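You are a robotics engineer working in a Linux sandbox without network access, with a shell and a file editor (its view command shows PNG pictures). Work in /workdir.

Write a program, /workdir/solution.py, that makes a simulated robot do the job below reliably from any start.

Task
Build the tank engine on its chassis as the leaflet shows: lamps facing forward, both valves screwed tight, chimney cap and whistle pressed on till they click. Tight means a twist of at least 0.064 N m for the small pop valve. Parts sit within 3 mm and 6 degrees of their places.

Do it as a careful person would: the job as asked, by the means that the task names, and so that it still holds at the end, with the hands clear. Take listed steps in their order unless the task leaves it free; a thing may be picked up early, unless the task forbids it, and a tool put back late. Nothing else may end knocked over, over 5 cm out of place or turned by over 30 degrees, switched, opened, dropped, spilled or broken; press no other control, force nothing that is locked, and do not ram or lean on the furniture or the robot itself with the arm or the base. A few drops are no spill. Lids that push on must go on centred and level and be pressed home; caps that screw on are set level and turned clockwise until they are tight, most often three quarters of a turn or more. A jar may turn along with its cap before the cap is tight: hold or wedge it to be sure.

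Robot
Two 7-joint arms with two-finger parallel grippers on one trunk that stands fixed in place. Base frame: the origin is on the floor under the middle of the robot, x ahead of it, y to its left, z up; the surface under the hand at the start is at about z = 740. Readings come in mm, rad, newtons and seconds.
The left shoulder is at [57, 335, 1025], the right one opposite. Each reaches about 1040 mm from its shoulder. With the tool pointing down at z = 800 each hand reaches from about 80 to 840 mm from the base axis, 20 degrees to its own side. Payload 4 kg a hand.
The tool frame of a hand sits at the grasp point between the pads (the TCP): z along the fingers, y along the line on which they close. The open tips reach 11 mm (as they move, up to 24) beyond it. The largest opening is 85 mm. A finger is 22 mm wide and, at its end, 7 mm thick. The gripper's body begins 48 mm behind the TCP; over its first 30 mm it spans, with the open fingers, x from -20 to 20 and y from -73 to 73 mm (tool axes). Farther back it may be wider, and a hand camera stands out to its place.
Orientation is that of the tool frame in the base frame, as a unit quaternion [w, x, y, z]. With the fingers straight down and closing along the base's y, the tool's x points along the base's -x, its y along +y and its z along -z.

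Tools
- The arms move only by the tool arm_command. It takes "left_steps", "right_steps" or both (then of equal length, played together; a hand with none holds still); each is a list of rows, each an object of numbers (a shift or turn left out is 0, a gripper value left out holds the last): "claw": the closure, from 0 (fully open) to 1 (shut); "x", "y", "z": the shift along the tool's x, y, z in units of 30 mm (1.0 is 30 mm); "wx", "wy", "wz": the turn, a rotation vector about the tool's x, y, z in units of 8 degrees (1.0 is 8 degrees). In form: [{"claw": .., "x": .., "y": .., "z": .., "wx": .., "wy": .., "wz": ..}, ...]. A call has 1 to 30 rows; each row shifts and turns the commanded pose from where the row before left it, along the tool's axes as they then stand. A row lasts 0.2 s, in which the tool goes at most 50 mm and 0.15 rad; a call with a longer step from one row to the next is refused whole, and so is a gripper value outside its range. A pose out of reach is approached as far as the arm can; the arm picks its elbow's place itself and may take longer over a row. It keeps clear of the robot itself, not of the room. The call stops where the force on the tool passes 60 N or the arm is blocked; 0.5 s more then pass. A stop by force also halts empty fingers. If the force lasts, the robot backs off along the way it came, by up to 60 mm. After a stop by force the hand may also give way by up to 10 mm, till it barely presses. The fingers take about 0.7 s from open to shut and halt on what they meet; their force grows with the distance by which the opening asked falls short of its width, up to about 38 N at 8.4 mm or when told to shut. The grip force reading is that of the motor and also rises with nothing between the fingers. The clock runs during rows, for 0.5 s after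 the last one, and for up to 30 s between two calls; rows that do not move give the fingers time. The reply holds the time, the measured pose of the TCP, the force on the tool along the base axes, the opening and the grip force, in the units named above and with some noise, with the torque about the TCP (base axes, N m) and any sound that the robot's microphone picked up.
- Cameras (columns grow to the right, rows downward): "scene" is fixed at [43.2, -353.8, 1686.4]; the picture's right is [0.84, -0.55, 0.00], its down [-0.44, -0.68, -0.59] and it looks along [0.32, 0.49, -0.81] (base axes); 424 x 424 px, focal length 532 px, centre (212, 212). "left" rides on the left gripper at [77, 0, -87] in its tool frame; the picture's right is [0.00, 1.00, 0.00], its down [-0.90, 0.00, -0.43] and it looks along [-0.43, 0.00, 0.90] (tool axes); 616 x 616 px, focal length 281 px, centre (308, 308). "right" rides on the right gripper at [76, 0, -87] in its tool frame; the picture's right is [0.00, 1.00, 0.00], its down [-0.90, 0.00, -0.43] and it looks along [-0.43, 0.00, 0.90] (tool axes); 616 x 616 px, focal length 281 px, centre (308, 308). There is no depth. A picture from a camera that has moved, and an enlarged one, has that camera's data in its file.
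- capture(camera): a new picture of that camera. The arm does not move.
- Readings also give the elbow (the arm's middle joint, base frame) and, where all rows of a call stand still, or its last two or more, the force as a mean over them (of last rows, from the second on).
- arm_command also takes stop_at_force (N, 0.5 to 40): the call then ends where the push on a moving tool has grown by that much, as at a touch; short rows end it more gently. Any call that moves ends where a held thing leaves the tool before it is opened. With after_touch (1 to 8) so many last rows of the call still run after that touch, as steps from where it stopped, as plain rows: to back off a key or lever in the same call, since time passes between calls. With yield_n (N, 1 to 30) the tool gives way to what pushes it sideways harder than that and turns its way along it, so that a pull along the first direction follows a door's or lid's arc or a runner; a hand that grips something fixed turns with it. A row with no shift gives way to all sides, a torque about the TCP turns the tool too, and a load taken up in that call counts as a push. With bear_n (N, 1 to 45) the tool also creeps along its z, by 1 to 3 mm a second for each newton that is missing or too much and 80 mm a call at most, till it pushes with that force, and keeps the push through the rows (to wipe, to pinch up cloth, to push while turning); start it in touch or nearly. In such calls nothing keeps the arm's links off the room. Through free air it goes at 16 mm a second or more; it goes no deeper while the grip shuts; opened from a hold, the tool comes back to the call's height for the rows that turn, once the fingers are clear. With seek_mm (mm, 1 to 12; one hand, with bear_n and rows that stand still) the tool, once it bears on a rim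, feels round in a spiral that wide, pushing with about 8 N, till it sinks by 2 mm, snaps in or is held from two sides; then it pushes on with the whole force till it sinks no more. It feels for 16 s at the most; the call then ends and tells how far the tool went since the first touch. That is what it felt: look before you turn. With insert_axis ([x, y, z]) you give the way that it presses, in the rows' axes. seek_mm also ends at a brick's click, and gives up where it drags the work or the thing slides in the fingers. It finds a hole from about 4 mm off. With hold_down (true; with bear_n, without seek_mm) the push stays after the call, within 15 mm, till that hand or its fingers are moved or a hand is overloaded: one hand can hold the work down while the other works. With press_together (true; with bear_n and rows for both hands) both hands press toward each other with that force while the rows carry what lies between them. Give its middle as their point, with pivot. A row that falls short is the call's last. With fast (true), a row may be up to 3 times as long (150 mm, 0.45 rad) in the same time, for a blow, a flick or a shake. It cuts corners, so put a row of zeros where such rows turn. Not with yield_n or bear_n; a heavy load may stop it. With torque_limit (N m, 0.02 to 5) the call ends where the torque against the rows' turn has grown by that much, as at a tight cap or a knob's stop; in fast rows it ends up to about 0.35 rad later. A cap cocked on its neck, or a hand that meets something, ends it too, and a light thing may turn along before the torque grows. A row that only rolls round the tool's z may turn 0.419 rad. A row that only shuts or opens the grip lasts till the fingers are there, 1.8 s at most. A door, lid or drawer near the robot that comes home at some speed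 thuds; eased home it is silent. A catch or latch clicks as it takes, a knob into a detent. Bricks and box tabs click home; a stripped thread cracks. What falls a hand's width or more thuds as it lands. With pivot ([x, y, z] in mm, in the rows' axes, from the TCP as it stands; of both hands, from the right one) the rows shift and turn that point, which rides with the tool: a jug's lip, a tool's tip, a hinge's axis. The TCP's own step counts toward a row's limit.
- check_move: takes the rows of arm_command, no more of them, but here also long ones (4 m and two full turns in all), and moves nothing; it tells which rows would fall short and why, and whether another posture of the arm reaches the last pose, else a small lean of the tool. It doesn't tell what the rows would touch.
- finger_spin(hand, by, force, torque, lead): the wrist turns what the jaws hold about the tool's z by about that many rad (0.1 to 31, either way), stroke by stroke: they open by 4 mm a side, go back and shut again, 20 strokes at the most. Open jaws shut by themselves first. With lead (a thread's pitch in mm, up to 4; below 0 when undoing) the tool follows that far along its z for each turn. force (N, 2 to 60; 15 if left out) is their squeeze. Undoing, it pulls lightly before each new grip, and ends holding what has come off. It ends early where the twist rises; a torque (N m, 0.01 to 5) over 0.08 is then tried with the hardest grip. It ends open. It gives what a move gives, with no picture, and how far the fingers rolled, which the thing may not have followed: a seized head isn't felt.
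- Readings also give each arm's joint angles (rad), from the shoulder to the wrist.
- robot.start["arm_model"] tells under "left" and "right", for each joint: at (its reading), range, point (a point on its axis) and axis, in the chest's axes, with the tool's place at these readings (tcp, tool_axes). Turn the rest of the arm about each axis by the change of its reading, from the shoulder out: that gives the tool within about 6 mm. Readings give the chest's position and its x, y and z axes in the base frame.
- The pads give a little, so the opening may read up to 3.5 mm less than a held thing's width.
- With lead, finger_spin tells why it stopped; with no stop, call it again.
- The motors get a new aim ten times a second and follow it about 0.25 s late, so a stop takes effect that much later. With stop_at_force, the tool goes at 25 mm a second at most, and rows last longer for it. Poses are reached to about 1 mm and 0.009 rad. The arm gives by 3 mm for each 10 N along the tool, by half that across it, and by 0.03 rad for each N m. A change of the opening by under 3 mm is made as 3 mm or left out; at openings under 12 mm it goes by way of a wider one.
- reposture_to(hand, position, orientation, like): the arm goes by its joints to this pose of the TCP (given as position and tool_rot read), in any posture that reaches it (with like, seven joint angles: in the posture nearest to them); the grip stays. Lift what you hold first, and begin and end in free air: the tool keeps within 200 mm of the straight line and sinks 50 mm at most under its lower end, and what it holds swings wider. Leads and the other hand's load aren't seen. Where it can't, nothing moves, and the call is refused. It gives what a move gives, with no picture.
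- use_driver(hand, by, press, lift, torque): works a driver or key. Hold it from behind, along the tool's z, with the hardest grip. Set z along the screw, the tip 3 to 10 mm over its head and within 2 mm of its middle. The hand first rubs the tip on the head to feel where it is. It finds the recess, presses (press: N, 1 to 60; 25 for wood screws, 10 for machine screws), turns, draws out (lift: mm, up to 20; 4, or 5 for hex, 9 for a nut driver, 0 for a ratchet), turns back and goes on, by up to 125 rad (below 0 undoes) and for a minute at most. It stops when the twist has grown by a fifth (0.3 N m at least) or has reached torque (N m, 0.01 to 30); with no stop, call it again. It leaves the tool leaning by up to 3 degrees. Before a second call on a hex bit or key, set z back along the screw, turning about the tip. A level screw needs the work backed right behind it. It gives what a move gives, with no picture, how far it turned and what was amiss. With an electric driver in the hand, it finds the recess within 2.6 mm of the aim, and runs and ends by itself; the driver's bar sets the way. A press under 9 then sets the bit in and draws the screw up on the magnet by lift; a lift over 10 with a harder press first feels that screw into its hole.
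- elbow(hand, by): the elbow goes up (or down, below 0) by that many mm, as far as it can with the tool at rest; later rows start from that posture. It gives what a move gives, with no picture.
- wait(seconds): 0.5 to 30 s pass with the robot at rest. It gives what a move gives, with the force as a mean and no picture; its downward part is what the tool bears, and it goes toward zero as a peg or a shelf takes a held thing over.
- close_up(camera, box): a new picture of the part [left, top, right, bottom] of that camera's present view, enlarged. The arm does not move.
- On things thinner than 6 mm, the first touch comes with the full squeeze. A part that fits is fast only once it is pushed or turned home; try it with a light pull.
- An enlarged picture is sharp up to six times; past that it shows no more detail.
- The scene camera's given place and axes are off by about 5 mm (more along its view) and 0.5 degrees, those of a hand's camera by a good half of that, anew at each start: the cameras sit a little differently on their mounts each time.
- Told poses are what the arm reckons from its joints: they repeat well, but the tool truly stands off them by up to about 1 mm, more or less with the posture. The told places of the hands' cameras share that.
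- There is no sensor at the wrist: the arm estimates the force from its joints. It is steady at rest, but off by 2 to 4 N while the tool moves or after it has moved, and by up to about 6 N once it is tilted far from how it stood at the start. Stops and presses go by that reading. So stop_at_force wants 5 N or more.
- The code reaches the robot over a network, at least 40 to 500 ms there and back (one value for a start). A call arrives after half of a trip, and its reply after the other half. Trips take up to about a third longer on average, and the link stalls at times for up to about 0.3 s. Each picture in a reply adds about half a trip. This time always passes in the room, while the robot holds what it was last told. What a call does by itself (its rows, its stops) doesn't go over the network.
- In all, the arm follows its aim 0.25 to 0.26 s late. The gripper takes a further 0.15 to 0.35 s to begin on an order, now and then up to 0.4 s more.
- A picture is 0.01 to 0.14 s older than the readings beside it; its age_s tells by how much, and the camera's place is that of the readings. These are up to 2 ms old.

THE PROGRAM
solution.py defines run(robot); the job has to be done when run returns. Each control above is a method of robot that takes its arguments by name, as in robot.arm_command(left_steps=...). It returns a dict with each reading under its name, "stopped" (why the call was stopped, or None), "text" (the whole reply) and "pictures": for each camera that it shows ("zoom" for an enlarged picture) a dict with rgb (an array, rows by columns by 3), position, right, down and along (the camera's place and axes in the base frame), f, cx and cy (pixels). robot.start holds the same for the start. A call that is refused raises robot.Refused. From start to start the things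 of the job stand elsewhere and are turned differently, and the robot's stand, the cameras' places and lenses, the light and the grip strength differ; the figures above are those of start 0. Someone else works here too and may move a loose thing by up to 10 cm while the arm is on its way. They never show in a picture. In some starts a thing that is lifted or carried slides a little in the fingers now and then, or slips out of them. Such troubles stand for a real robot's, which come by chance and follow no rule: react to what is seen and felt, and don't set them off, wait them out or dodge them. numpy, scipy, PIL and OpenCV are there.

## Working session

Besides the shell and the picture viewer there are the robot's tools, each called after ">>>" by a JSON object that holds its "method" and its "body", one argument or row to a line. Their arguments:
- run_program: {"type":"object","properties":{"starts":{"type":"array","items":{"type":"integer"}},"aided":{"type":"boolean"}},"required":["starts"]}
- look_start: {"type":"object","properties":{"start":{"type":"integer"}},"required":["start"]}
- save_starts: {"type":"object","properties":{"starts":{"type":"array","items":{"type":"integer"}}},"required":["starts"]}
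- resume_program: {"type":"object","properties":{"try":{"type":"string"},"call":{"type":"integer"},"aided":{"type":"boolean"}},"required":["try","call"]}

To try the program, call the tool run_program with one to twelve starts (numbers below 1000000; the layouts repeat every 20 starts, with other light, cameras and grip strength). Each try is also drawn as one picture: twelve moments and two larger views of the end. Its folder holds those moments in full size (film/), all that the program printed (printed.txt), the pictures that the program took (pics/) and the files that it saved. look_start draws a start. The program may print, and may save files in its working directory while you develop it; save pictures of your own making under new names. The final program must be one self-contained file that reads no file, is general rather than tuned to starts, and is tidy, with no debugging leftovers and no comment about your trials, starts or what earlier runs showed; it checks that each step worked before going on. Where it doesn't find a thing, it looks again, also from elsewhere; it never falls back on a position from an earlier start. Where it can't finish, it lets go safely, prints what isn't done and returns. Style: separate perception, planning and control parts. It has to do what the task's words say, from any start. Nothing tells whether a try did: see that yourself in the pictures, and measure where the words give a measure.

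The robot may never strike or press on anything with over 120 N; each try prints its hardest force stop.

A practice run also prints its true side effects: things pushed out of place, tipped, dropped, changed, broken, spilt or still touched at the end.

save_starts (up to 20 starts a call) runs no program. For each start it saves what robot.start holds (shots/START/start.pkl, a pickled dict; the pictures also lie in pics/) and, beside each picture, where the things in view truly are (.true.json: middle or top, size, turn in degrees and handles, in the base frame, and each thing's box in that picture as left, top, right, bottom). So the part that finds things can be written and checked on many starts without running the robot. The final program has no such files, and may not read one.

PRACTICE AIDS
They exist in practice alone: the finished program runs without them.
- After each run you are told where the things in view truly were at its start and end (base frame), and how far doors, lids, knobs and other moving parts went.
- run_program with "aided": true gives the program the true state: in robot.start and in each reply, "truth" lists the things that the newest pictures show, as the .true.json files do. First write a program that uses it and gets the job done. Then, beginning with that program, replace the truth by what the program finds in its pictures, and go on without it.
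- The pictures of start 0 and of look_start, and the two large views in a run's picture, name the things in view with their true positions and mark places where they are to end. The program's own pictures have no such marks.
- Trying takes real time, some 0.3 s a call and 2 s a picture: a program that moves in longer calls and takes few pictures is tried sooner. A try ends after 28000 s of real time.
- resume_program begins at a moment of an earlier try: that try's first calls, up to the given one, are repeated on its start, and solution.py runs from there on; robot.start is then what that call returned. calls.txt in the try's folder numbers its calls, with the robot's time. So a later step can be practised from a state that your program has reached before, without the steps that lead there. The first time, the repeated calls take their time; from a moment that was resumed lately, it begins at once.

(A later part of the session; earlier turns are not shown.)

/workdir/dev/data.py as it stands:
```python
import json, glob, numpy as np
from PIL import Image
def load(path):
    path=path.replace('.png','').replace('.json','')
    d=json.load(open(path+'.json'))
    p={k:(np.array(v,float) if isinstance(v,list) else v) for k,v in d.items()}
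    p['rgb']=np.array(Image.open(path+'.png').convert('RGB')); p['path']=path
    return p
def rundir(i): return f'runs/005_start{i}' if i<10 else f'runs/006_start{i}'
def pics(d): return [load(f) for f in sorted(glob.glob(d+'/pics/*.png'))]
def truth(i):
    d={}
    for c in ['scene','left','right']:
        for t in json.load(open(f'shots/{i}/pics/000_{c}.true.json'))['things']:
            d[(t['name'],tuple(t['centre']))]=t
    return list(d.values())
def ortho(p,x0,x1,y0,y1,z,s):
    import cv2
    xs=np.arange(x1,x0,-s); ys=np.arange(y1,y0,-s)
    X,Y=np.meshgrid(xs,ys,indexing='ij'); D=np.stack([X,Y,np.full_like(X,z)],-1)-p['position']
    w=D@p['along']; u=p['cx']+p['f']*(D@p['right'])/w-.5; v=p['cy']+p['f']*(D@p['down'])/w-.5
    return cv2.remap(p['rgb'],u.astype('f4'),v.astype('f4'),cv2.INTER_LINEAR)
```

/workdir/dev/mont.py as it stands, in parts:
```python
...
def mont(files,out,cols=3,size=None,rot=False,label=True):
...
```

View /workdir/view/a.png

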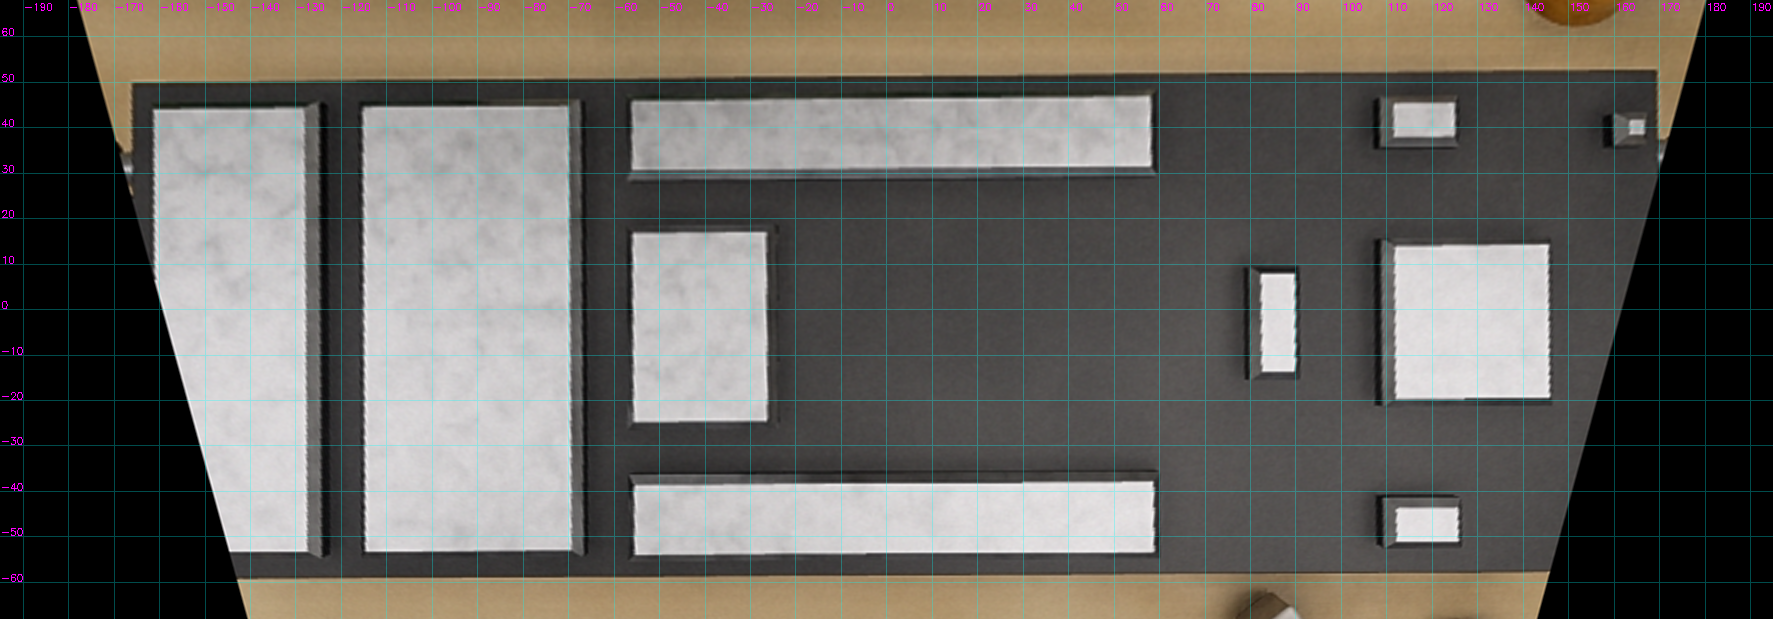

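```bash
cd /workdir; mkdir -p src; cat > src/a_geometry.py <<'EOF'
"""Builds the tank engine on its chassis, in the order of the leaflet.

Lengths are in mm and angles in degrees unless noted. A pose is a 4 x 4 matrix.
The file has five parts: geometry, the kit, perception, planning, and control with the job itself.
"""
import itertools
import math
from collections import namedtuple
from dataclasses import dataclass, field
from functools import lru_cache

import cv2
import numpy as np
from scipy.spatial.transform import Rotation

# ======================================================================================
# Geometry
# ======================================================================================

X, Y, Z = np.eye(3)


def unit(v):
    v = np.asarray(v, float)
    return v / np.maximum(np.linalg.norm(v, axis=-1, keepdims=True), 1e-12)


def pose(rotation=None, position=(0, 0, 0)):
    T = np.eye(4)
    if rotation is not None:
        T[:3, :3] = rotation
    T[:3, 3] = position
    return T


def shift(x=0.0, y=0.0, z=0.0):
    return pose(position=(x, y, z))


def turn(axis, degrees):
    return pose(Rotation.from_rotvec(unit(axis) * math.radians(degrees)).as_matrix())


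def inverse(T):
    return pose(T[:3, :3].T, -T[:3, :3].T @ T[:3, 3])


def apply(T, points):
    return np.asarray(points, float) @ T[:3, :3].T + T[:3, 3]


def rotation_vector(R):
    return Rotation.from_matrix(R).as_rotvec()


def angle_between(a, b):
    return math.degrees(math.acos(float(np.clip(unit(a) @ unit(b), -1, 1))))


def yaw_of(T):
    return math.degrees(math.atan2(T[1, 0] - T[0, 1], T[0, 0] + T[1, 1]))


def swing(a, b):
    """The shortest turn that takes direction a to direction b."""
    axis = np.cross(unit(a), unit(b))
    if np.linalg.norm(axis) < 1e-9:
        axis = np.cross(a, X if abs(unit(a)[0]) < 0.9 else Y)
    return turn(axis, angle_between(a, b))


def nudged(T, step):
    """T shifted by step[:3] and turned about its own origin by step[3:] (rad), in the outer axes."""
    return pose(Rotation.from_rotvec(step[3:]).as_matrix() @ T[:3, :3], T[:3, 3] + step[:3])


def difference(T, T0):
    """The step for which nudged(T0, step) is T."""
    return np.concatenate([T[:3, 3] - T0[:3, 3], rotation_vector(T[:3, :3] @ T0[:3, :3].T)])


Loft = namedtuple('Loft', 'rings colours')


def loft(rings, colour, closed=True):
    """A skin over rings of points, each anticlockwise about the way from the first to the last."""
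    rings = [np.asarray(ring, float) for ring in rings]
    colours = list(colour) if isinstance(colour, (list, tuple)) else [colour] * (len(rings) - 1)
    if closed:
        rings = [rings[0] * 0 + rings[0].mean(0)] + rings + [rings[-1] * 0 + rings[-1].mean(0)]
        colours = colours[:1] + colours + colours[-1:]
    return Loft(np.array(rings), colours)


def moved(T, skin):
    return Loft(apply(T, skin.rings), skin.colours)


def lathe(profile, colour, sides=24):
    """A turned shape about z; the profile lists (radius, height) from the foot outward and up."""
    a = np.arange(sides) * 2 * np.pi / sides
    rings = [np.stack([r * np.cos(a), r * np.sin(a), 0 * a + z], 1) for r, z in profile]
    return loft(rings, colour, closed=False)


def rod(radius, z0, z1, colour, sides=24):
    return lathe([(0, z0), (radius, z0), (radius, z1), (0, z1)], colour, sides)


def rectangle(half_x, half_y, z, radius=0.0):
    ring = []
    for quarter, (sx, sy) in enumerate([(1, 1), (-1, 1), (-1, -1), (1, -1)]):
        for a in np.radians(90 * quarter + np.array([0, 45, 90] if radius else [0])):
            ring.append([sx * (half_x - radius) + radius * np.cos(a), sy * (half_y - radius) + radius * np.sin(a), z])
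    return np.array(ring)


def block(half_x, half_y, z0, z1, colour, x=0.0, y=0.0, radius=0.0):
    """A box; with a radius its upper and upright edges are rounded."""
    rings = [rectangle(half_x, half_y, z0, radius), rectangle(half_x, half_y, z1 - radius, radius)]
    if radius:
        for inset, drop in [(0.293 * radius, 0.293 * radius), (0.99 * radius, 0)]:
            rings.append(rectangle(half_x - inset, half_y - inset, z1 - drop, radius - inset))
    return moved(shift(x, y), loft(rings, colour))


class Mesh:
    """Faces and edges of a set of lofts."""

    def __init__(self, *skins):
        quads, colours, ends, sides, count = [], [], [], [], 0
        for rings, band_colours in skins:
            bands, n = len(rings) - 1, rings.shape[1]
            following = np.roll(rings, -1, 1)
            quads.append(np.stack([rings[:-1], following[:-1], following[1:], rings[1:]], 2).reshape(-1, 4, 3))
            colours.append(np.repeat(band_colours, n))
            face = count + np.arange(bands * n).reshape(bands, n)
            ends.append(np.stack([rings[1:-1], following[1:-1]], 2).reshape(-1, 2, 3))
            sides.append(np.stack([face[:-1], face[1:]], 2).reshape(-1, 2))
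            ends.append(np.stack([rings[:-1], rings[1:]], 2).reshape(-1, 2, 3))
            sides.append(np.stack([np.roll(face, 1, 1), face], 2).reshape(-1, 2))
            count += bands * n
        self.quads, self.colours = np.concatenate(quads), np.concatenate(colours)
        self.ends, self.sides = np.concatenate(ends), np.concatenate(sides)
        cross = np.cross(self.quads[:, 2] - self.quads[:, 0], self.quads[:, 3] - self.quads[:, 1])
        self.normals, self.areas = unit(cross), np.linalg.norm(cross, axis=1) / 2
        self.offsets = (self.normals * self.quads[:, 0]).sum(1)
        first, second = self.sides.T
        self.sharp = ((self.normals[first] * self.normals[second]).sum(1) < math.cos(math.radians(33))) \
            | (self.colours[first] != self.colours[second])
        self.corners = np.unique(self.quads.reshape(-1, 3).round(3), axis=0)
        self.low, self.high = self.corners.min(0), self.corners.max(0)
        self.middle = (self.low + self.high) / 2
        self.radius = float(np.linalg.norm(self.corners - self.middle, axis=1).max())

    def facing(self, eye):
        return self.normals @ eye > self.offsets

    def cast(self, eye, rays):
        """For rays from the eye, in the mesh's frame: how many ray lengths to the first face, and which it is."""
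        reach, face = np.full(len(rays), np.inf), np.full(len(rays), -1)
        to_middle = self.middle - eye
        near = np.flatnonzero(np.linalg.norm(np.cross(unit(rays), to_middle), axis=1) <= self.radius)
        front = np.flatnonzero(self.facing(eye))
        if len(near) and len(front):
            corners = self.quads[front] - eye
            walls = np.cross(corners, np.roll(corners, -1, 1)).astype(np.float32)
            directions = rays[near].astype(np.float32)
            inside = np.ones((len(near), len(front)), bool)
            for k in range(4):
                inside &= directions @ walls[:, k].T <= 0
            i, j = np.nonzero(inside)
            i, j = near[i], front[j]
            t = (self.offsets[j] - self.normals[j] @ eye) / np.minimum((self.normals[j] * rays[i]).sum(1), -1e-12)
            order = np.argsort(-t)
            reach[i[order]], face[i[order]] = t[order], j[order]
        return reach, face

    @lru_cache(maxsize=None)
    def surface(self, spacing):
        """Points spread over the faces, about so far apart, with the face that each lies on."""
        points, faces = [], []
        for index, (a, b, c, d) in enumerate(self.quads):
            across = max(np.linalg.norm(b - a), np.linalg.norm(c - d))
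            along = max(np.linalg.norm(d - a), np.linalg.norm(c - b))
            u, v = np.meshgrid(*[np.linspace(0.02, 0.98, int(length / spacing * 1.5) + 2) for length in (across, along)])
            u, v = u.reshape(-1, 1), v.reshape(-1, 1)
            points.append((a * (1 - u) + b * u) * (1 - v) + (d * (1 - u) + c * u) * v)
            faces.append(np.full(len(u), index))
        points, faces = np.concatenate(points), np.concatenate(faces)
        outermost = np.argsort(-np.linalg.norm(points - self.middle, axis=1))
        keep = outermost[np.unique(np.floor(points[outermost] / spacing), axis=0, return_index=True)[1]]
        return points[keep], faces[keep]
EOF
cat > src/c1_edges.py <<'EOF'


# ======================================================================================
# Perception
# ======================================================================================

class View:
    """A picture with its camera. `mount` is the measured correction to the camera's told place."""

    def __init__(self, picture, mount=None, blockers=()):
        self.rgb = np.ascontiguousarray(picture['rgb'][..., :3])
        self.f, self.centre = float(picture['f']), np.array([picture['cx'], picture['cy']], float)
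        axes = np.array([picture['right'], picture['down'], picture['along']], float).T
        self.told = pose(Rotation.from_matrix(axes).as_matrix(), picture['position'])
        self.blockers = list(blockers)
        self.size = np.array(self.rgb.shape[1::-1])
        self.cache = {}
        self.set_mount(np.eye(4) if mount is None else mount)

    def set_mount(self, mount):
        self.pose = self.told @ mount
        self.eye, self.axes = self.pose[:3, 3], self.pose[:3, :3]

    def project(self, points):
        """Pixels and depths of points."""
        local = (np.asarray(points, float) - self.eye) @ self.axes
        depth = np.maximum(local[..., 2], 1.0)
        return self.centre + self.f * local[..., :2] / depth[..., None], depth

    def rays(self, pixels):
        flat = (np.asarray(pixels, float) - self.centre) / self.f
        return np.concatenate([flat, np.ones(flat.shape[:-1] + (1,))], -1) @ self.axes.T

    def on_level(self, pixels, z):
        rays = self.rays(pixels)
        return self.eye + rays * ((z - self.eye[2]) / np.minimum(rays[..., 2], -1e-3))[..., None]

    def within(self, pixels, margin=2):
        return ((pixels > margin) & (pixels < self.size - margin)).all(-1)

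    def cast(self, mesh, T, rays):
        return mesh.cast(apply(inverse(T), self.eye), rays @ T[:3, :3])

    def hidden(self, points, others, slack=1.0):
        """Which points lie behind the fingers or behind one of the other (mesh, pose) pairs."""
        rays = points - self.eye
        limit = 1 - slack / np.linalg.norm(rays, axis=1)
        hidden = np.zeros(len(points), bool)
        for mesh, T in itertools.chain(self.blockers, others):
            hidden |= self.cast(mesh, T, rays)[0] < limit
        return hidden

    def smoothed(self, sigma):
        key = round(2 * math.log2(sigma))
        if key not in self.cache:
            self.cache[key] = cv2.GaussianBlur(np.log(self.rgb.astype(np.float32) + 25), (0, 0), 2 ** (key / 2))
        return self.cache[key]


def sample(image, pixels):
    """Image values at an (n, m, 2) array of pixel positions."""
    grid = (pixels - 0.5).astype(np.float32)
    return cv2.remap(image, grid[..., 0], grid[..., 1], cv2.INTER_LINEAR, borderMode=cv2.BORDER_REPLICATE)


Edges = namedtuple('Edges', 'view points pixels normals scale outline edge along offsets strengths')


def expected_edges(view, mesh, T, others=(), count=260):
    """Points on the edges of a mesh that the view should show, with their image normals."""
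    eye = apply(inverse(T), view.eye)
    first, second = mesh.facing(eye)[mesh.sides].T
    shown = np.flatnonzero((first != second) | (first & second & mesh.sharp))
    ends, depths = view.project(apply(T, mesh.ends[shown]))
    lengths = np.linalg.norm(ends[:, 1] - ends[:, 0], axis=1) * (depths.min(1) > 20)
    total = np.concatenate([[0], np.cumsum(np.minimum(lengths, 2000))])
    marks = np.arange(0.5, min(count * 8, total[-1] / 2)) * max(total[-1] / (count * 8), 2)
    index = np.minimum(np.searchsorted(total, marks) - 1, len(shown) - 1)
    along = (marks - total[index]) / np.maximum(total[index + 1] - total[index], 1e-9)
    edge = shown[index]
    points = mesh.ends[edge, 0] + along[:, None] * (mesh.ends[edge, 1] - mesh.ends[edge, 0])
    pixels, depths = view.project(apply(T, points))
    keep = np.flatnonzero(view.within(pixels, 4))
    keep = keep[::max(1, round(len(keep) / (2 * count)))]
    if len(keep):
        keep = keep[~view.hidden(apply(T, points[keep]), [(mesh, T)], 0.4)]
    if len(keep):
        keep = keep[~view.hidden(apply(T, points[keep]), others, 2.0)]
    tangents = unit(ends[index[keep], 1] - ends[index[keep], 0])
    normals = np.stack([tangents[:, 1], -tangents[:, 0]], 1)
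    outline = (first != second)[edge[keep]]
    return Edges(view, points[keep], pixels[keep], normals, view.f / depths[keep], outline, edge[keep], along[keep],
                 None, None)


def measured_edges(edges, reach):
    """Looks to both sides of each expected point, `reach` mm far, for the three best changes of colour."""
    step = max(reach * float(np.median(edges.scale)) / 12, 0.6)
    ticks = np.arange(-14, 15) * step
    line = edges.pixels[:, None] + ticks[None, :, None] * edges.normals[:, None]
    tangents = edges.normals[:, None, ::-1] * [-1, 1]
    image = edges.view.smoothed(max(0.7, 0.7 * step))
    profile = sum(sample(image, line + tangents * k * max(step, 1.5)) for k in (-1, 0, 1)) / 3
    change = profile[:, 2:] - profile[:, :-2]
    grey = change.mean(2, keepdims=True)
    slope = np.linalg.norm(grey + 2 * (change - grey), axis=2)
    before, here, after = slope[:, :-2], slope[:, 1:-1], slope[:, 2:]
    peaks = np.where((here > before) & (here >= after), here, 0)
    offsets = ticks[2:-2] + step * 0.5 * (before - after) / np.minimum(before - 2 * here + after, -1e-6)
    best = np.argsort(-peaks, 1)[:, :3]
    peaks, offsets = np.take_along_axis(peaks, best, 1), np.take_along_axis(offsets, best, 1)
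    strengths = peaks ** 2 / (peaks ** 2 + 0.08 ** 2) * np.sqrt(peaks / np.maximum(peaks[:, :1], 1e-6))
    return edges._replace(offsets=np.where(peaks > 0, offsets, 1e3), strengths=strengths)


def edge_errors(edges, T, spread):
    """How far each point is from the edge that it is taken to belong to (mm), with weight and gradient."""
    view, points = edges.view, apply(T, edges.points)
    pixels, depths = view.project(points)
    gone = ((pixels - edges.pixels) * edges.normals).sum(1)
    errors = (edges.offsets - gone[:, None]) / edges.scale[:, None]
    spread = np.maximum(spread, 0.7 / edges.scale)[:, None]
    odds = edges.strengths * np.exp(-0.5 * np.minimum((errors / spread) ** 2, 50))
    shares = odds / (odds.sum(1, keepdims=True) + 0.2)
    weights = shares.sum(1)
    lean = ((pixels - view.centre) * edges.normals).sum(1) / view.f
    gradient = np.column_stack([edges.normals, -lean]) @ view.axes.T * (view.f / depths / edges.scale)[:, None]
    support = odds.max(1)
    return (shares * errors).sum(1) / np.maximum(weights, 1e-9), weights, gradient, points, support
EOF
cat > dev/models.py <<'EOF'
# parametrised models for measuring
WOOD, TABLE, GREEN, BLACK, BRASS, COPPER, WHITE, RED, GREY, RACK, BROWN = range(11)
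class P(dict):
    __getattr__=dict.__getitem__
ALONG_X=turn(Y,90)
def pad(x,y,hx,hy,z0,z1,c,cz):
    return moved(shift(x,y),loft([rectangle(hx+c,hy+c,z0),rectangle(hx+c,hy+c,z1-cz),rectangle(hx,hy,z1)],WHITE))
def m_chassis(p):
    s=[block(p.fx,p.fy,p.fz-3,p.fz,BLACK,x=p.fc), block(p.px,p.py,0,p.pz,BROWN,x=p.pc,radius=2)]
    for x,y,hx,hy in [(p.bx,0,p.bhx,p.bhy),(p.cx,0,p.chx,p.chy),(p.tx,p.ty,p.thx,p.thy),(p.tx,-p.ty,p.thx,p.thy),(p.ox,0,p.ohx,p.ohy),(p.sx,0,p.shx,p.shy),(p.kx,0,p.khx,p.khy),(p.ax,p.ay,p.ahx,p.ahy),(p.ax,-p.ay,p.ahx,p.ahy),(p.lx,p.ly,p.lh,p.lh),(p.lx,-p.ly,p.lh,p.lh)]:
        s.append(pad(x,y,hx,hy,p.fz,p.top,p.c,p.cz))
    return Mesh(*s)
MOD={}
MOD['chassis']=(m_chassis,P(fx=172,fy=56,fz=74,fc=1,px=186.5,py=62,pz=10,pc=0,top=80,c=2,cz=2,bx=-145,bhx=17,bhy=49,cx=-92.5,chx=23,chy=49,tx=1,ty=42,thx=57,thy=8,ox=-41,ohx=15,ohy=21,sx=86,shx=4,shy=11,kx=128.5,khx=17,khy=17,ax=118.5,ay=46,ahx=7,ahy=4,lx=165,ly=43,lh=1.7),'pc top')
def m_tank(p):
    return Mesh(block(p.hx,p.hy,0,p.h,GREEN,radius=p.r),moved(shift(p.bx),lathe([(p.br,p.h),(p.br,p.top-p.c),(p.tr,p.top),(0,p.top)],BRASS)))
MOD['tank']=(m_tank,P(hx=62,hy=13,h=40,r=1.2,bx=44,br=5.5,tr=4.3,top=47,c=1.5),'r')
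def m_lid(p):
    return Mesh(lathe([(0,0),(p.r,0),(p.r,p.z1),(p.r2,p.z2),(p.r3,p.z3),(0,p.h)],BRASS))
MOD['lid']=(m_lid,P(r=9,z1=9,r2=7,z2=11,r3=3.5,z3=11.8,h=12),'h r3')
def m_dome(p):
    a=np.radians([18,36,54,72,90])
    return Mesh(lathe([(0,0),(p.r0,0),(p.r0,p.z0),(p.r,p.z1),(p.r,p.z2)]+[(p.r*np.cos(t),p.z2+(p.h-p.z2)*np.sin(t)) for t in a],BRASS))
MOD['dome']=(m_dome,P(r0=14.5,z0=1,r=12.3,z1=5,z2=18,h=29),'z0')
def m_sandbox(p):
    return Mesh(block(p.hx,p.hy,0,p.h,GREEN,radius=p.r),lathe([(p.kr,p.h),(p.kr,p.top-.5),(p.kr-.5,p.top),(0,p.top)],BRASS))
MOD['sandbox']=(m_sandbox,P(hx=12,hy=9,h=20,r=1.2,kr=5,top=23),'')
def m_lamp(p):
    return Mesh(block(p.hx,p.hy,0,p.h,WHITE,radius=p.r),lathe([(p.kr*.6,p.h),(p.kr*.6,p.kz-.5),(p.kr,p.kz),(p.kr*.55,p.top-.4),(0,p.top)],BLACK,12),
      moved(shift(0,0,p.lz)@ALONG_X,lathe([(p.lr,p.hx),(p.lr,p.lx),(p.gr,p.lx),(p.gr*.6,p.lx+p.gx*.7),(0,p.lx+p.gx)],[BRASS,BRASS,RED,RED])))
MOD['lamp']=(m_lamp,P(hx=7,hy=7,h=19,r=1.2,kr=4.5,kz=21.5,top=23,lz=11,lr=5.7,lx=9,gr=4.5,gx=1),'top')
def m_chimney(p):
    return Mesh(lathe([(0,0),(p.r0,0),(p.r0,p.z0),(p.r,p.z1),(p.r,p.z2),(p.rs,p.z2),(p.rs,p.z3),(p.rt,p.h),(p.ri,p.h),(p.ri,p.h-12),(0,p.h-12)],BLACK))
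MOD['chimney']=(m_chimney,P(r0=12.5,z0=1,r=9.5,z1=4,z2=30,rs=6.3,z3=34.5,rt=5.2,h=36,ri=4.5),'')
def m_cap(p):
    return Mesh(lathe([(p.ri,0),(p.r0,0),(p.r0,p.z0),(p.r1,p.z1),(p.r2,p.z2),(p.r2,p.h),(p.ri,p.h),(p.ri,0)],COPPER))
MOD['cap']=(m_cap,P(ri=6.7,r0=9.5,z0=5,r1=11.5,z1=8,r2=9.3,z2=10,h=12),'')
def m_valve(p):
    return Mesh(lathe([(0,0),(p.rs-p.c,0),(p.rs,p.c),(p.rs,p.z0)],BRASS),rod(p.rh,p.z0,p.z1,BRASS,6),lathe([(p.r1,p.z1),(p.r2,p.z2),(p.r3,p.z3),(p.rp,p.z3),(p.rp,p.h),(0,p.h)],BRASS))
MOD['valve']=(m_valve,P(rs=4,c=.8,z0=9,rh=8,z1=21,r1=5,r2=4.5,z2=24,r3=5.4,z3=29.5,rp=1,h=33),'')
def m_whistle(p):
    return Mesh(lathe([(0,0),(p.r,0),(p.r,p.z0),(p.rg,p.z0),(p.rg,p.z1),(p.r1,p.z1),(p.r1,p.z2),(p.r3,p.z3),(p.rp,p.z3),(p.rp,p.h),(0,p.h)],BRASS))
MOD['whistle']=(m_whistle,P(r=7,z0=7,rg=4,z1=9.5,r1=7,z2=21,r3=3.5,z3=24,rp=1.5,h=26.5),'')
def m_smokebox(p):
    return Mesh(block(p.sx,p.sy,0,p.az-15,BLACK),moved(shift(0,0,p.az)@ALONG_X,lathe([(0,-p.hx),(p.r,-p.hx),(p.r,p.hx),(p.dr,p.hx),(p.dr*.6,p.hx+p.dx*.64),(0,p.hx+p.dx)],[BLACK,BLACK,BLACK,WHITE,WHITE],32)),
     moved(shift(0,0,p.az)@ALONG_X,rod(p.nr,p.hx,p.nx,WHITE,12)),
     moved(shift(p.px),lathe([(p.fr,p.az+20),(p.fr,p.fz),(p.pr,p.fz),(p.pr,p.h-p.c),(p.tr,p.h),(0,p.h)],[BLACK,BLACK,WHITE,WHITE,WHITE])))
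MOD['smokebox']=(m_smokebox,P(sx=22,sy=22,az=50,hx=23.5,r=29,dr=24,dx=4,nr=1.8,nx=33,px=0,fr=13,fz=79,pr=5.5,h=86,c=1.5,tr=4.2),'')
def m_boiler(p):
    prof=[(0,-p.hx)];col=[]
    for i,b in enumerate([p.b0,p.b1,p.b2,p.b3,p.b4]):
        prof+=[(p.r,-p.hx)] if i==0 else []
        col+=[GREEN] if i==0 else []
        prof+=[(p.rb,b-p.bw),(p.rb,b+p.bw)]; col+=[GREEN,BRASS]
    prof+=[(p.r,p.hx),(0,p.hx)]; col+=[GREEN,GREEN]
    s=[moved(shift(0,0,p.az)@ALONG_X,lathe(prof,col,32)),block(p.fhx,p.fhy,0,p.az-3,GREEN,x=p.fx),block(p.shx,p.shy,0,p.az-15,BLACK,x=p.sx)]
    for x in (p.v0,p.v1):
        s.append(moved(shift(x),lathe([(p.vr,p.az+20),(p.vr,p.vz),(p.vi,p.vz),(p.vh,p.vz-p.vc),(p.vh,p.vz-7),(0,p.vz-7)],COPPER)))
    s.append(moved(shift(p.dx),lathe([(p.sr,p.az+15),(p.sr,p.sz),(p.dr,p.sz),(p.dr,p.h-p.dc),(p.dt,p.h),(0,p.h)],[GREEN,GREEN,COPPER,COPPER,COPPER])))
    return Mesh(*s)
MOD['boiler']=(m_boiler,P(hx=81.5,r=27,rb=27.3,az=50,bw=1.5,b0=-79,b1=-42,b2=1,b3=45,b4=79,fhx=20,fhy=26,fx=-61,shx=9,shy=16,sx=66,v0=-60,v1=-22,vr=7.5,vz=85,vi=5.2,vh=4.2,vc=1,dx=23,sr=15,sz=77.5,dr=9,h=92,dc=2.5,dt=7),'')
def m_bunker(p):
    R=lambda d,z: rectangle(p.hx-d,p.hy-d,z)
    return Mesh(loft([R(0,0),R(0,p.h),R(p.w,p.h),R(p.w,p.fl)],GREEN))
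MOD['bunker']=(m_bunker,P(hx=22,hy=54,h=50,w=2.5,fl=43),'')
def m_cab(p):
    R=lambda d,z: rectangle(p.hx-d,p.hy-d,z)
    s=[loft([R(0,0),R(0,p.h),R(p.w,p.h),R(p.w,p.fl)],GREEN)]
    for a in (0,180):
        for y in (-p.py,p.py):
            s.append(moved(turn(Z,a)@shift(0,y,p.pz)@ALONG_X,lathe([(p.ro,p.hx),(p.ro,p.hx+p.pt),(p.ri,p.hx+p.pt),(p.ri,p.hx)],BRASS)))
    return Mesh(*s)
MOD['cab']=(m_cab,P(hx=28,hy=54,h=88,w=3,fl=10,py=36,pz=68,ro=10.5,ri=8,pt=1),'fl')
def m_coal(p):
    return Mesh(block(p.hx,p.hy,0,p.h,BLACK),block(p.rx,p.ry,p.h,p.top,BLACK,radius=2.5))
MOD['coal']=(m_coal,P(hx=18.5,hy=50.5,h=4,rx=10,ry=36,top=19),'top')
def m_roof(p):
    ys=np.linspace(-p.hy,p.hy,9)
    top=lambda y: p.e+(p.c-p.e)*(1-(y/p.hy)**2)
    rings=[[(p.hx,y,p.u),(-p.hx,y,p.u),(-p.hx,y,top(y)),(p.hx,y,top(y))] for y in ys]
    return Mesh(loft(rings,GREY),block(p.px,p.py,0,p.u,GREY),block(p.vx,p.vy,p.c-2,p.h,GREY,x=p.v,radius=p.r),
       moved(shift(p.w),lathe([(p.fr,p.c-1),(p.fr,p.fz),(p.pr,p.fz),(p.pr,p.pz-.8),(p.pr-.6,p.pz),(0,p.pz)],BRASS)))
MOD['roof']=(m_roof,P(hx=30,hy=57,u=5,e=7,c=15,px=24,py=50,vx=11,vy=11,h=29,v=-12,r=1.5,w=18,fr=6.5,fz=15.5,pr=2,pz=25),'u px py')
def m_rack(p):
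    s=[block(p.hx,p.hy,0,p.h,RACK,radius=.8)]
    for x in(-p.d,p.d): s.append(moved(shift(x),lathe([(p.r+.01,p.h+.02),(p.r,p.h+.02)][::1]+[(0,p.h+.02)],[RACK,BROWN])))
    return Mesh(*s)
MOD['rack']=(m_rack,P(hx=40,hy=12,h=12,d=21,r=4.5),'')
EOF
cat > dev/meas.py <<'EOF'
import sys,pickle,os; sys.path.insert(0,'dev')
from data import *; from mont import mont
for f in ['src/a_geometry.py','src/c1_edges.py','dev/models.py']: exec(open(f).read())
np.set_printoptions(precision=2,suppress=True,linewidth=160)
def overlay(view,mesh,T,others=(),crop=True,size=400,gain=1):
    e=expected_edges(view,mesh,T,others,count=500)
    if len(e.pixels)==0: return np.zeros((size,size,3),'u1')
    c=(e.pixels.min(0)+e.pixels.max(0))/2; h=(e.pixels.max(0)-e.pixels.min(0)).max()*0.56
    s=size/(2*h); M=np.array([[s,0,size/2-s*(c[0]-.5)-.5],[0,s,size/2-s*(c[1]-.5)-.5]])
    im=cv2.warpAffine(view.rgb,M,(size,size),flags=cv2.INTER_CUBIC)
    if gain!=1: im=(255*(im/255.)**(1/gain)).astype('u1')
    for q in (e.pixels-c)*s+size/2: im[min(int(q[1]),size-1),min(int(q[0]),size-1)]=(255,0,255)
    return im[::-1,::-1].copy()
def bundle(name,p,items,mounts,free_mount=False,free=None,sched=(4,2,1,.6),verbose=True,wp=1.0):
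    """items: list of dict(T, views(with .hand), sig(6), others)"""
    fn,p0,fixed=MOD[name]; keys=[k for k in p if k not in fixed.split()] if free is None else free
    hands=sorted(mounts); n=len(keys)+6*len(items)+6*len(hands); pstart=dict(p)
    for it in items: it.setdefault('T0',it['T'].copy())
    for reach in sched:
        mesh=fn(p); dm=[(fn(P({**p,k:p[k]+.01})).ends-mesh.ends)/.01 for k in keys]
        E=[]
        for i,it in enumerate(items):
            for v in it['views']:
                v.set_mount(mounts[v.hand]); e=expected_edges(v,mesh,it['T'],it.get('others',()),count=500)
                if len(e.points)>20:
                    e=measured_edges(e,reach); D=np.stack([d[e.edge,0]*(1-e.along[:,None])+d[e.edge,1]*e.along[:,None] for d in dm],1) if keys else np.zeros((len(e.points),0,3))
                    E.append((i,e,D))
        dp=np.zeros(len(keys))
        for spread in np.geomspace(reach*.6,reach*.2,6):
            H=np.zeros((n,n)); b=np.zeros(n); sup=[]
            for i,e,D in E:
                e.view.set_mount(mounts[e.view.hand]); T=items[i]['T']
                r,w,g,pts,s=edge_errors(e._replace(points=e.points+np.einsum('nkd,k->nd',D,dp)),T,spread)
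                J=np.zeros((len(r),n)); J[:,:len(keys)]=np.einsum('nkd,nd->nk',D,g@T[:3,:3])
                o=len(keys)+6*i; J[:,o:o+3]=g; J[:,o+3:o+6]=np.cross(pts-T[:3,3],g)
                o=len(keys)+6*len(items)+6*hands.index(e.view.hand); A=e.view.told[:3,:3]
                J[:,o:o+3]=-g@A; J[:,o+3:o+6]=-np.cross(pts-e.view.eye,g)@A
                w=w/(spread*3)**2; H+=J.T@(J*w[:,None]); b+=J.T@(w*r); sup.append(s.mean())
            k=len(keys); H[:k,:k]+=np.eye(k)*wp*(1+(reach>1.5)*reach**2*2); b[:k]-=(dp+np.array([p[q]-pstart[q] for q in keys]))*wp
            for i,it in enumerate(items):
                o=k+6*i; I=1/np.array(it['sig'])**2; H[o:o+6,o:o+6]+=np.diag(I); b[o:o+6]-=I*difference(it['T'],it['T0'])
            for j,h in enumerate(hands):
                o=k+6*len(items)+6*j; I=1/np.array([3,3,3,.006,.006,.006])**2
                if free_mount: H[o:o+6,o:o+6]+=np.diag(I); b[o:o+6]-=I*difference(mounts[h],np.eye(4))
                else: H[o:o+6,o:o+6]+=np.diag(I)*1e10
            d=np.linalg.solve(H,b); dp+=d[:k]
            for i,it in enumerate(items): it['T']=nudged(it['T'],d[k+6*i:k+6*i+6])
            for j,h in enumerate(hands): mounts[h]=nudged(mounts[h],d[k+6*len(items)+6*j:][:6])
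        for q,dd in zip(keys,dp): p[q]+=dd
        if verbose and reach==sched[-1]: print(name,reach,'support',np.array(sup))
    return p
def show(p): return ' '.join(f'{k}={v:.2f}' for k,v in p.items())
def views(d,first=3,last=None):
    out=[];hand=None; cams={}
    for p in pics(d)[:last]:
        t=p['path'].split('_')[-1]
        if t!='zoom': cams[t]=p['position']
        hand=min(cams,key=lambda c:np.linalg.norm(cams[c]-p['position']))
        if hand=='scene': continue
        v=View(p); v.hand=hand; v.zoom=t=='zoom'; v.path=p['path']; out.append(v)
    return out
def seeing(V,X,r=0,minscale=2.0):
    out=[]
    for v in V:
        q,d=v.project(np.array(X,float))
        if v.zoom and v.within(q,r*v.f/d) and v.f/d>minscale: out.append(v)
    return out
EOF
cat > dev/m1.py <<'EOF'
exec(open('dev/meas.py').read())
V=views('runs/007_start0',last=140)
mounts={'left':np.eye(4),'right':np.eye(4)}
vs=[v for v in V if v.zoom and any(v in seeing(V,X,20) for X in ([380,120,825],[382,240,825],[386,360,825]))]
print(len(vs))
it=dict(T=shift(382,237,749)@turn(Z,-92),views=vs,sig=[2,2,.01,1e-4,1e-4,.02])
p=P(MOD['chassis'][1])
bundle('chassis',p,[it],mounts,True,free=[],sched=(8,6,4,3))
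bundle('chassis',p,[it],mounts,True,sched=(3,2,1.5,1,.7,.7))
print(show(p)); print(it['T'][:3,3],yaw_of(it['T']))
for h in mounts: d=difference(mounts[h],np.eye(4)); print(h,d[:3],np.degrees(d[3:]))
pickle.dump(dict(mounts=mounts,chassis=dict(p),T=it['T']),open('dev/cal0.pkl','wb'))
mont([overlay(v,m_chassis(p),it['T'],size=600) for v in vs[::max(1,len(vs)//6)][:6]],'view/a.png',3)
EOF
time python3 dev/m1.py
```

```text
17
chassis 3 support [0.37 0.48 0.34 0.55 0.42 0.53 0.61 0.58 0.68 0.66 0.62 0.66 0.66 0.61 0.67 0.6  0.59]
chassis 0.7 support [0.59 0.66 0.57 0.81 0.69 0.81 0.53 0.52 0.6  0.73 0.78 0.71 0.74 0.75 0.66 0.72 0.58]
chassis 0.7 support [0.7  0.81 0.59 0.85 0.72 0.87 0.66 0.62 0.69 0.74 0.82 0.83 0.74 0.8  0.8  0.73 0.67]
fx=167.92 fy=54.92 fz=73.04 fc=1.72 px=184.20 py=60.90 pz=9.33 pc=0.00 top=80.00 c=0.40 cz=2.23 bx=-141.02 bhx=16.36 bhy=47.90 cx=-89.93 chx=22.30 chy=47.90 tx=1.60 ty=41.34 thx=55.76 thy=7.53 ox=-39.67 ohx=14.50 ohy=20.47 sx=84.27 shx=3.59 shy=10.50 kx=125.67 khx=16.40 khy=16.44 ax=115.78 ay=43.30 ahx=6.51 ahy=3.57 lx=165.09 ly=42.34 lh=2.33
[382.54 238.17 749.  ] -91.94808760560646
left [2.21 2.37 3.47] [-0.05 -0.12 -0.22]
right [ 1.23 -1.85  3.46] [ 0.08  0.32 -0.01]
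real	0m12.406s
user	0m14.205s
sys	0m0.811s
```

View /workdir/view/a.png

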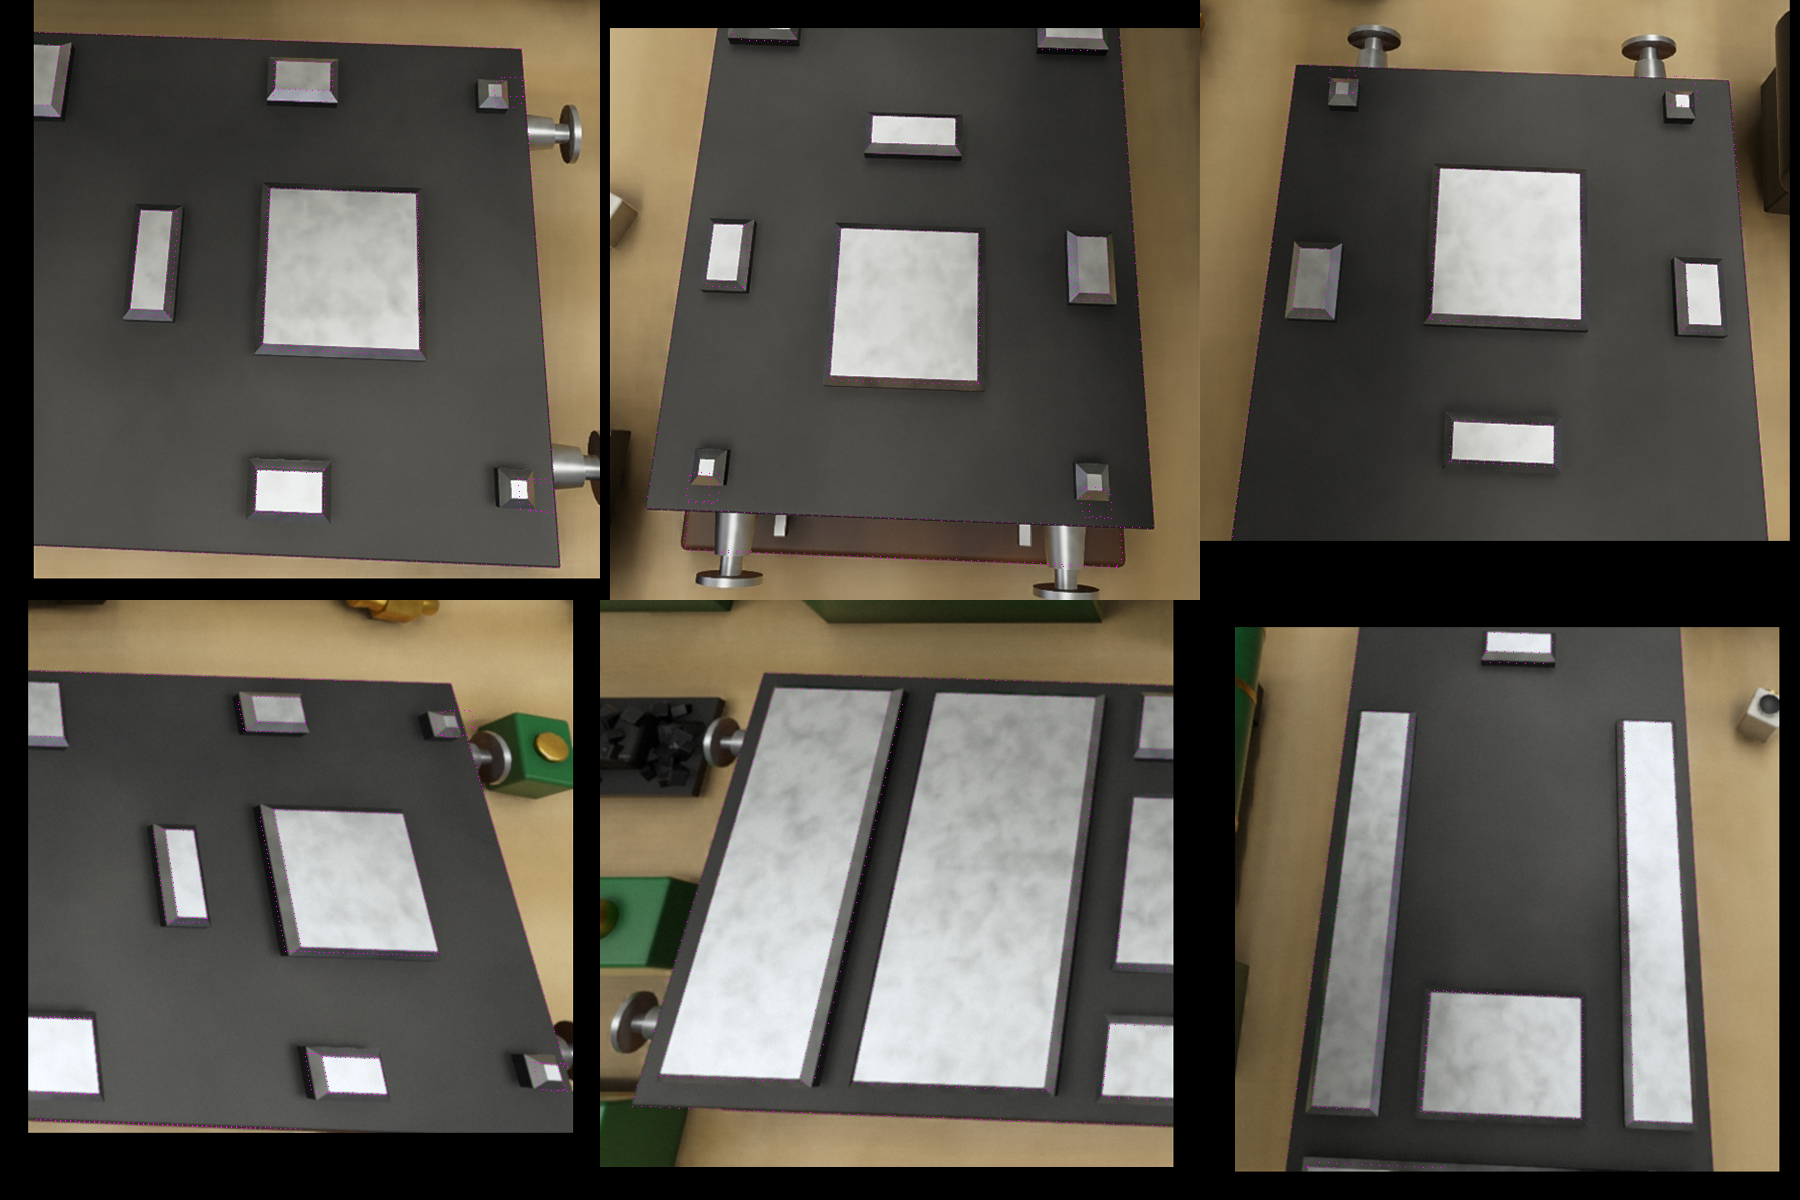

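```bash
cd /workdir; cat > dev/m1.py <<'EOF'
exec(open('dev/meas.py').read())
V=views('runs/007_start0',last=140)+views('runs/005_start0')+views('runs/004_start0')
mounts=pickle.load(open('dev/cal0.pkl','rb'))['mounts']
vs=[v for v in V if v.zoom and any(v in seeing(V,X,20,1.3) for X in ([380,120,825],[382,240,825],[386,360,825]))]
print(len(vs))
it=dict(T=shift(382.5,238,749)@turn(Z,-92),views=vs,sig=[2,2,.01,1e-4,1e-4,.02])
p=P(MOD['chassis'][1]); 
for kv in "fx=167.92 fy=54.92 fz=73.04 fc=1.72 px=184.20 py=60.90 pz=9.33 pc=0.00 top=80.00 c=2.40 cz=2.4 bx=-141.02 bhx=16.36 bhy=47.90 cx=-89.93 chx=22.30 chy=47.90 tx=1.60 ty=41.34 thx=55.76 thy=7.53 ox=-39.67 ohx=14.50 ohy=20.47 sx=84.27 shx=3.59 shy=10.50 kx=125.67 khx=16.40 khy=16.44 ax=115.78 ay=43.30 ahx=6.51 ahy=3.57 lx=160.8 ly=42.34 lh=1.5".split():
    k,v=kv.split('='); p[k]=float(v)
fr=[k for k in p if k not in('pc','top','c','cz')]
bundle('chassis',p,[it],mounts,True,free=fr,sched=(2,2,1.5,1.5,1,1,1),verbose=False,wp=.1)
bundle('chassis',p,[it],mounts,True,sched=(.8,.8,.7),wp=.1)
print(show(p)); print(it['T'][:3,3],yaw_of(it['T']))
for h in mounts: d=difference(mounts[h],np.eye(4)); print(h,d[:3],np.degrees(d[3:]))
pickle.dump(dict(mounts=mounts,chassis=dict(p),T=it['T']),open('dev/cal0.pkl','wb'))
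# per-view pose to see the spread from kinematic error
for v in vs:
    j=dict(T=it['T'].copy(),views=[v],sig=[2,2,.01,1e-4,1e-4,.02]); bundle('chassis',p,[j],mounts,False,free=[],sched=(1.5,.7),verbose=False)
    print(v.hand,v.eye.round(),difference(j['T'],it['T'])[:2],round(yaw_of(j['T'])-yaw_of(it['T']),2))
EOF
time python3 dev/m1.py
```

```text
22
chassis 0.7 support [0.66 0.67 0.59 0.73 0.66 0.71 0.5  0.39 0.35 0.7  0.63 0.59 0.66 0.61 0.58 0.49 0.42 0.42 0.33 0.27 0.47 0.23]
fx=165.90 fy=54.89 fz=73.05 fc=3.65 px=184.18 py=61.35 pz=9.87 pc=0.00 top=80.00 c=1.79 cz=3.12 bx=-141.55 bhx=16.83 bhy=47.95 cx=-89.81 chx=22.28 chy=47.97 tx=1.65 ty=41.35 thx=55.78 thy=7.56 ox=-39.60 ohx=14.51 ohy=20.38 sx=84.34 shx=3.63 shy=10.52 kx=125.65 khx=16.40 khy=16.40 ax=115.81 ay=43.26 ahx=6.58 ahy=3.64 lx=161.03 ly=41.31 lh=1.68
[382.62 238.25 749.  ] -92.00046468054416
left [0.88 3.79 3.68] [ 0.25  0.15 -0.01]
right [ 1.13 -2.03  3.6 ] [0.06 0.34 0.03]
right [ 346.  123. 1037.] [-0.03 -0.  ] 0.03
right [ 346.  123. 1037.] [-0.04  0.01] 0.0
right [ 382.   84. 1037.] [ 0.08 -0.05] 0.01
right [ 382.   84. 1037.] [ 0.04 -0.06] 0.01
right [ 385.  157. 1037.] [-0.01 -0.05] 0.04
right [ 385.  157. 1037.] [-0.01 -0.03] 0.05
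left [ 350.  251. 1060.] [0.13 0.23] -0.05
left [ 350.  251. 1060.] [0.24 0.17] -0.03
left [ 350.  251. 1060.] [0.2  0.24] -0.06
left [ 382.  283. 1060.] [0.03 0.07] -0.03
left [ 382.  283. 1060.] [-0.01  0.03] 0.01
left [ 382.  283. 1060.] [0.   0.07] 0.03
left [ 386.  285. 1059.] [-0.02  0.05] -0.03
left [ 386.  285. 1059.] [-0.06  0.05] -0.01
left [ 386.  285. 1059.] [-0.01  0.09] 0.05
left [ 382.  217. 1060.] [-0.16 -0.19] -0.03
left [ 382.  217. 1060.] [-0.18 -0.27] -0.04
left [ 348.  471. 1105.] [-0.13 -0.22] -0.09
left [ 468.  472. 1106.] [ 0.61 -0.05] 0.03
left [ 468.  201. 1105.] [ 1.65 -0.46] -0.04
left [ 350.  200. 1104.] [ 0.15 -0.24] -0.07
left [ 329.  481. 1015.] [-2.28 -0.66] -0.9
real	0m13.693s
user	0m18.485s
sys	0m0.622s
```

```bash
cd /workdir; cat > dev/m2.py <<'EOF'
exec(open('dev/meas.py').read())
V=views('runs/007_start0',last=140)+views('runs/004_start0')
mounts=pickle.load(open('dev/cal0.pkl','rb'))['mounts']
for v in V: v.set_mount(mounts[v.hand])
def up(x,y,yaw,z=749): return shift(x,y,z)@turn(Z,yaw)
def lie(x,y,yaw,z,mid,roll=0): return shift(x,y,z)@turn(Z,yaw)@turn(Y,90)@turn(Z,roll)@shift(0,0,-mid)
U=[3,3,.5,1e-4,1e-4,.1]; RS=[3,3,.5,1e-4,1e-4,1e-4]; F=[3,3,2,.1,.1,.2]
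jobs={'sandbox':([up(427,-2,169),up(451,-75,-178)],U),'lamp':([up(283,-10,-73)],U),'chimney':([up(320,-12,0)],RS),'dome':([up(540,-31,0)],RS),
'smokebox':([up(269,65,84)],U),'lid':([up(281,507,0),up(261,438,0)],RS),'tank':([up(318,500,-90),up(378,500,-90)],U),'coal':([up(442,512,0)],U),
'bunker':([up(520,525,0)],U),'cab':([up(521,378,0)],U),'boiler':([up(505,206,-90)],U),'rack':([up(510,50,-90)],U)}
if __name__=='__main__' and len(sys.argv)>1 and sys.argv[1]=='loc':
    Z4=[v for v in V if '004_start0' in v.path and v.zoom]
    for k,uv,z in [(0,(330,258),756),(0,(442,278),756),(0,(217,234),756),(1,(296,232),756),(1,(322,150),756),(1,(252,356),756),(3,(297,255),750),(9,(222,268),756),(9,(432,226),756),(2,(204,243),761),(2,(476,243),761),(4,(322,93),752),(4,(527,251),756),(4,(116,392),758),(4,(357,598),760)]:
        print(k,Z4[k].on_level(np.array([616-uv[0],616-uv[1]],float),z))
EOF
python3 dev/m2.py loc
```

```text
0 [487.81  26.56 756.  ]
0 [484.83  10.32 756.  ]
0 [491.45  43.21 756.  ]
1 [491.95 -55.91 756.  ]
1 [504.85 -60.35 756.  ]
1 [473.5  -48.91 756.  ]
3 [ 578.68 -105.25  750.  ]
9 [250.84 -22.29 756.  ]
9 [255.55 -47.95 756.  ]
2 [508.12  68.85 761.  ]
2 [508.19  24.97 761.  ]
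4 [ 553.78 -215.19  752.  ]
4 [ 508.04 -246.37  756.  ]
4 [ 473.44 -143.5   758.  ]
4 [ 430.87 -180.9   760.  ]
```

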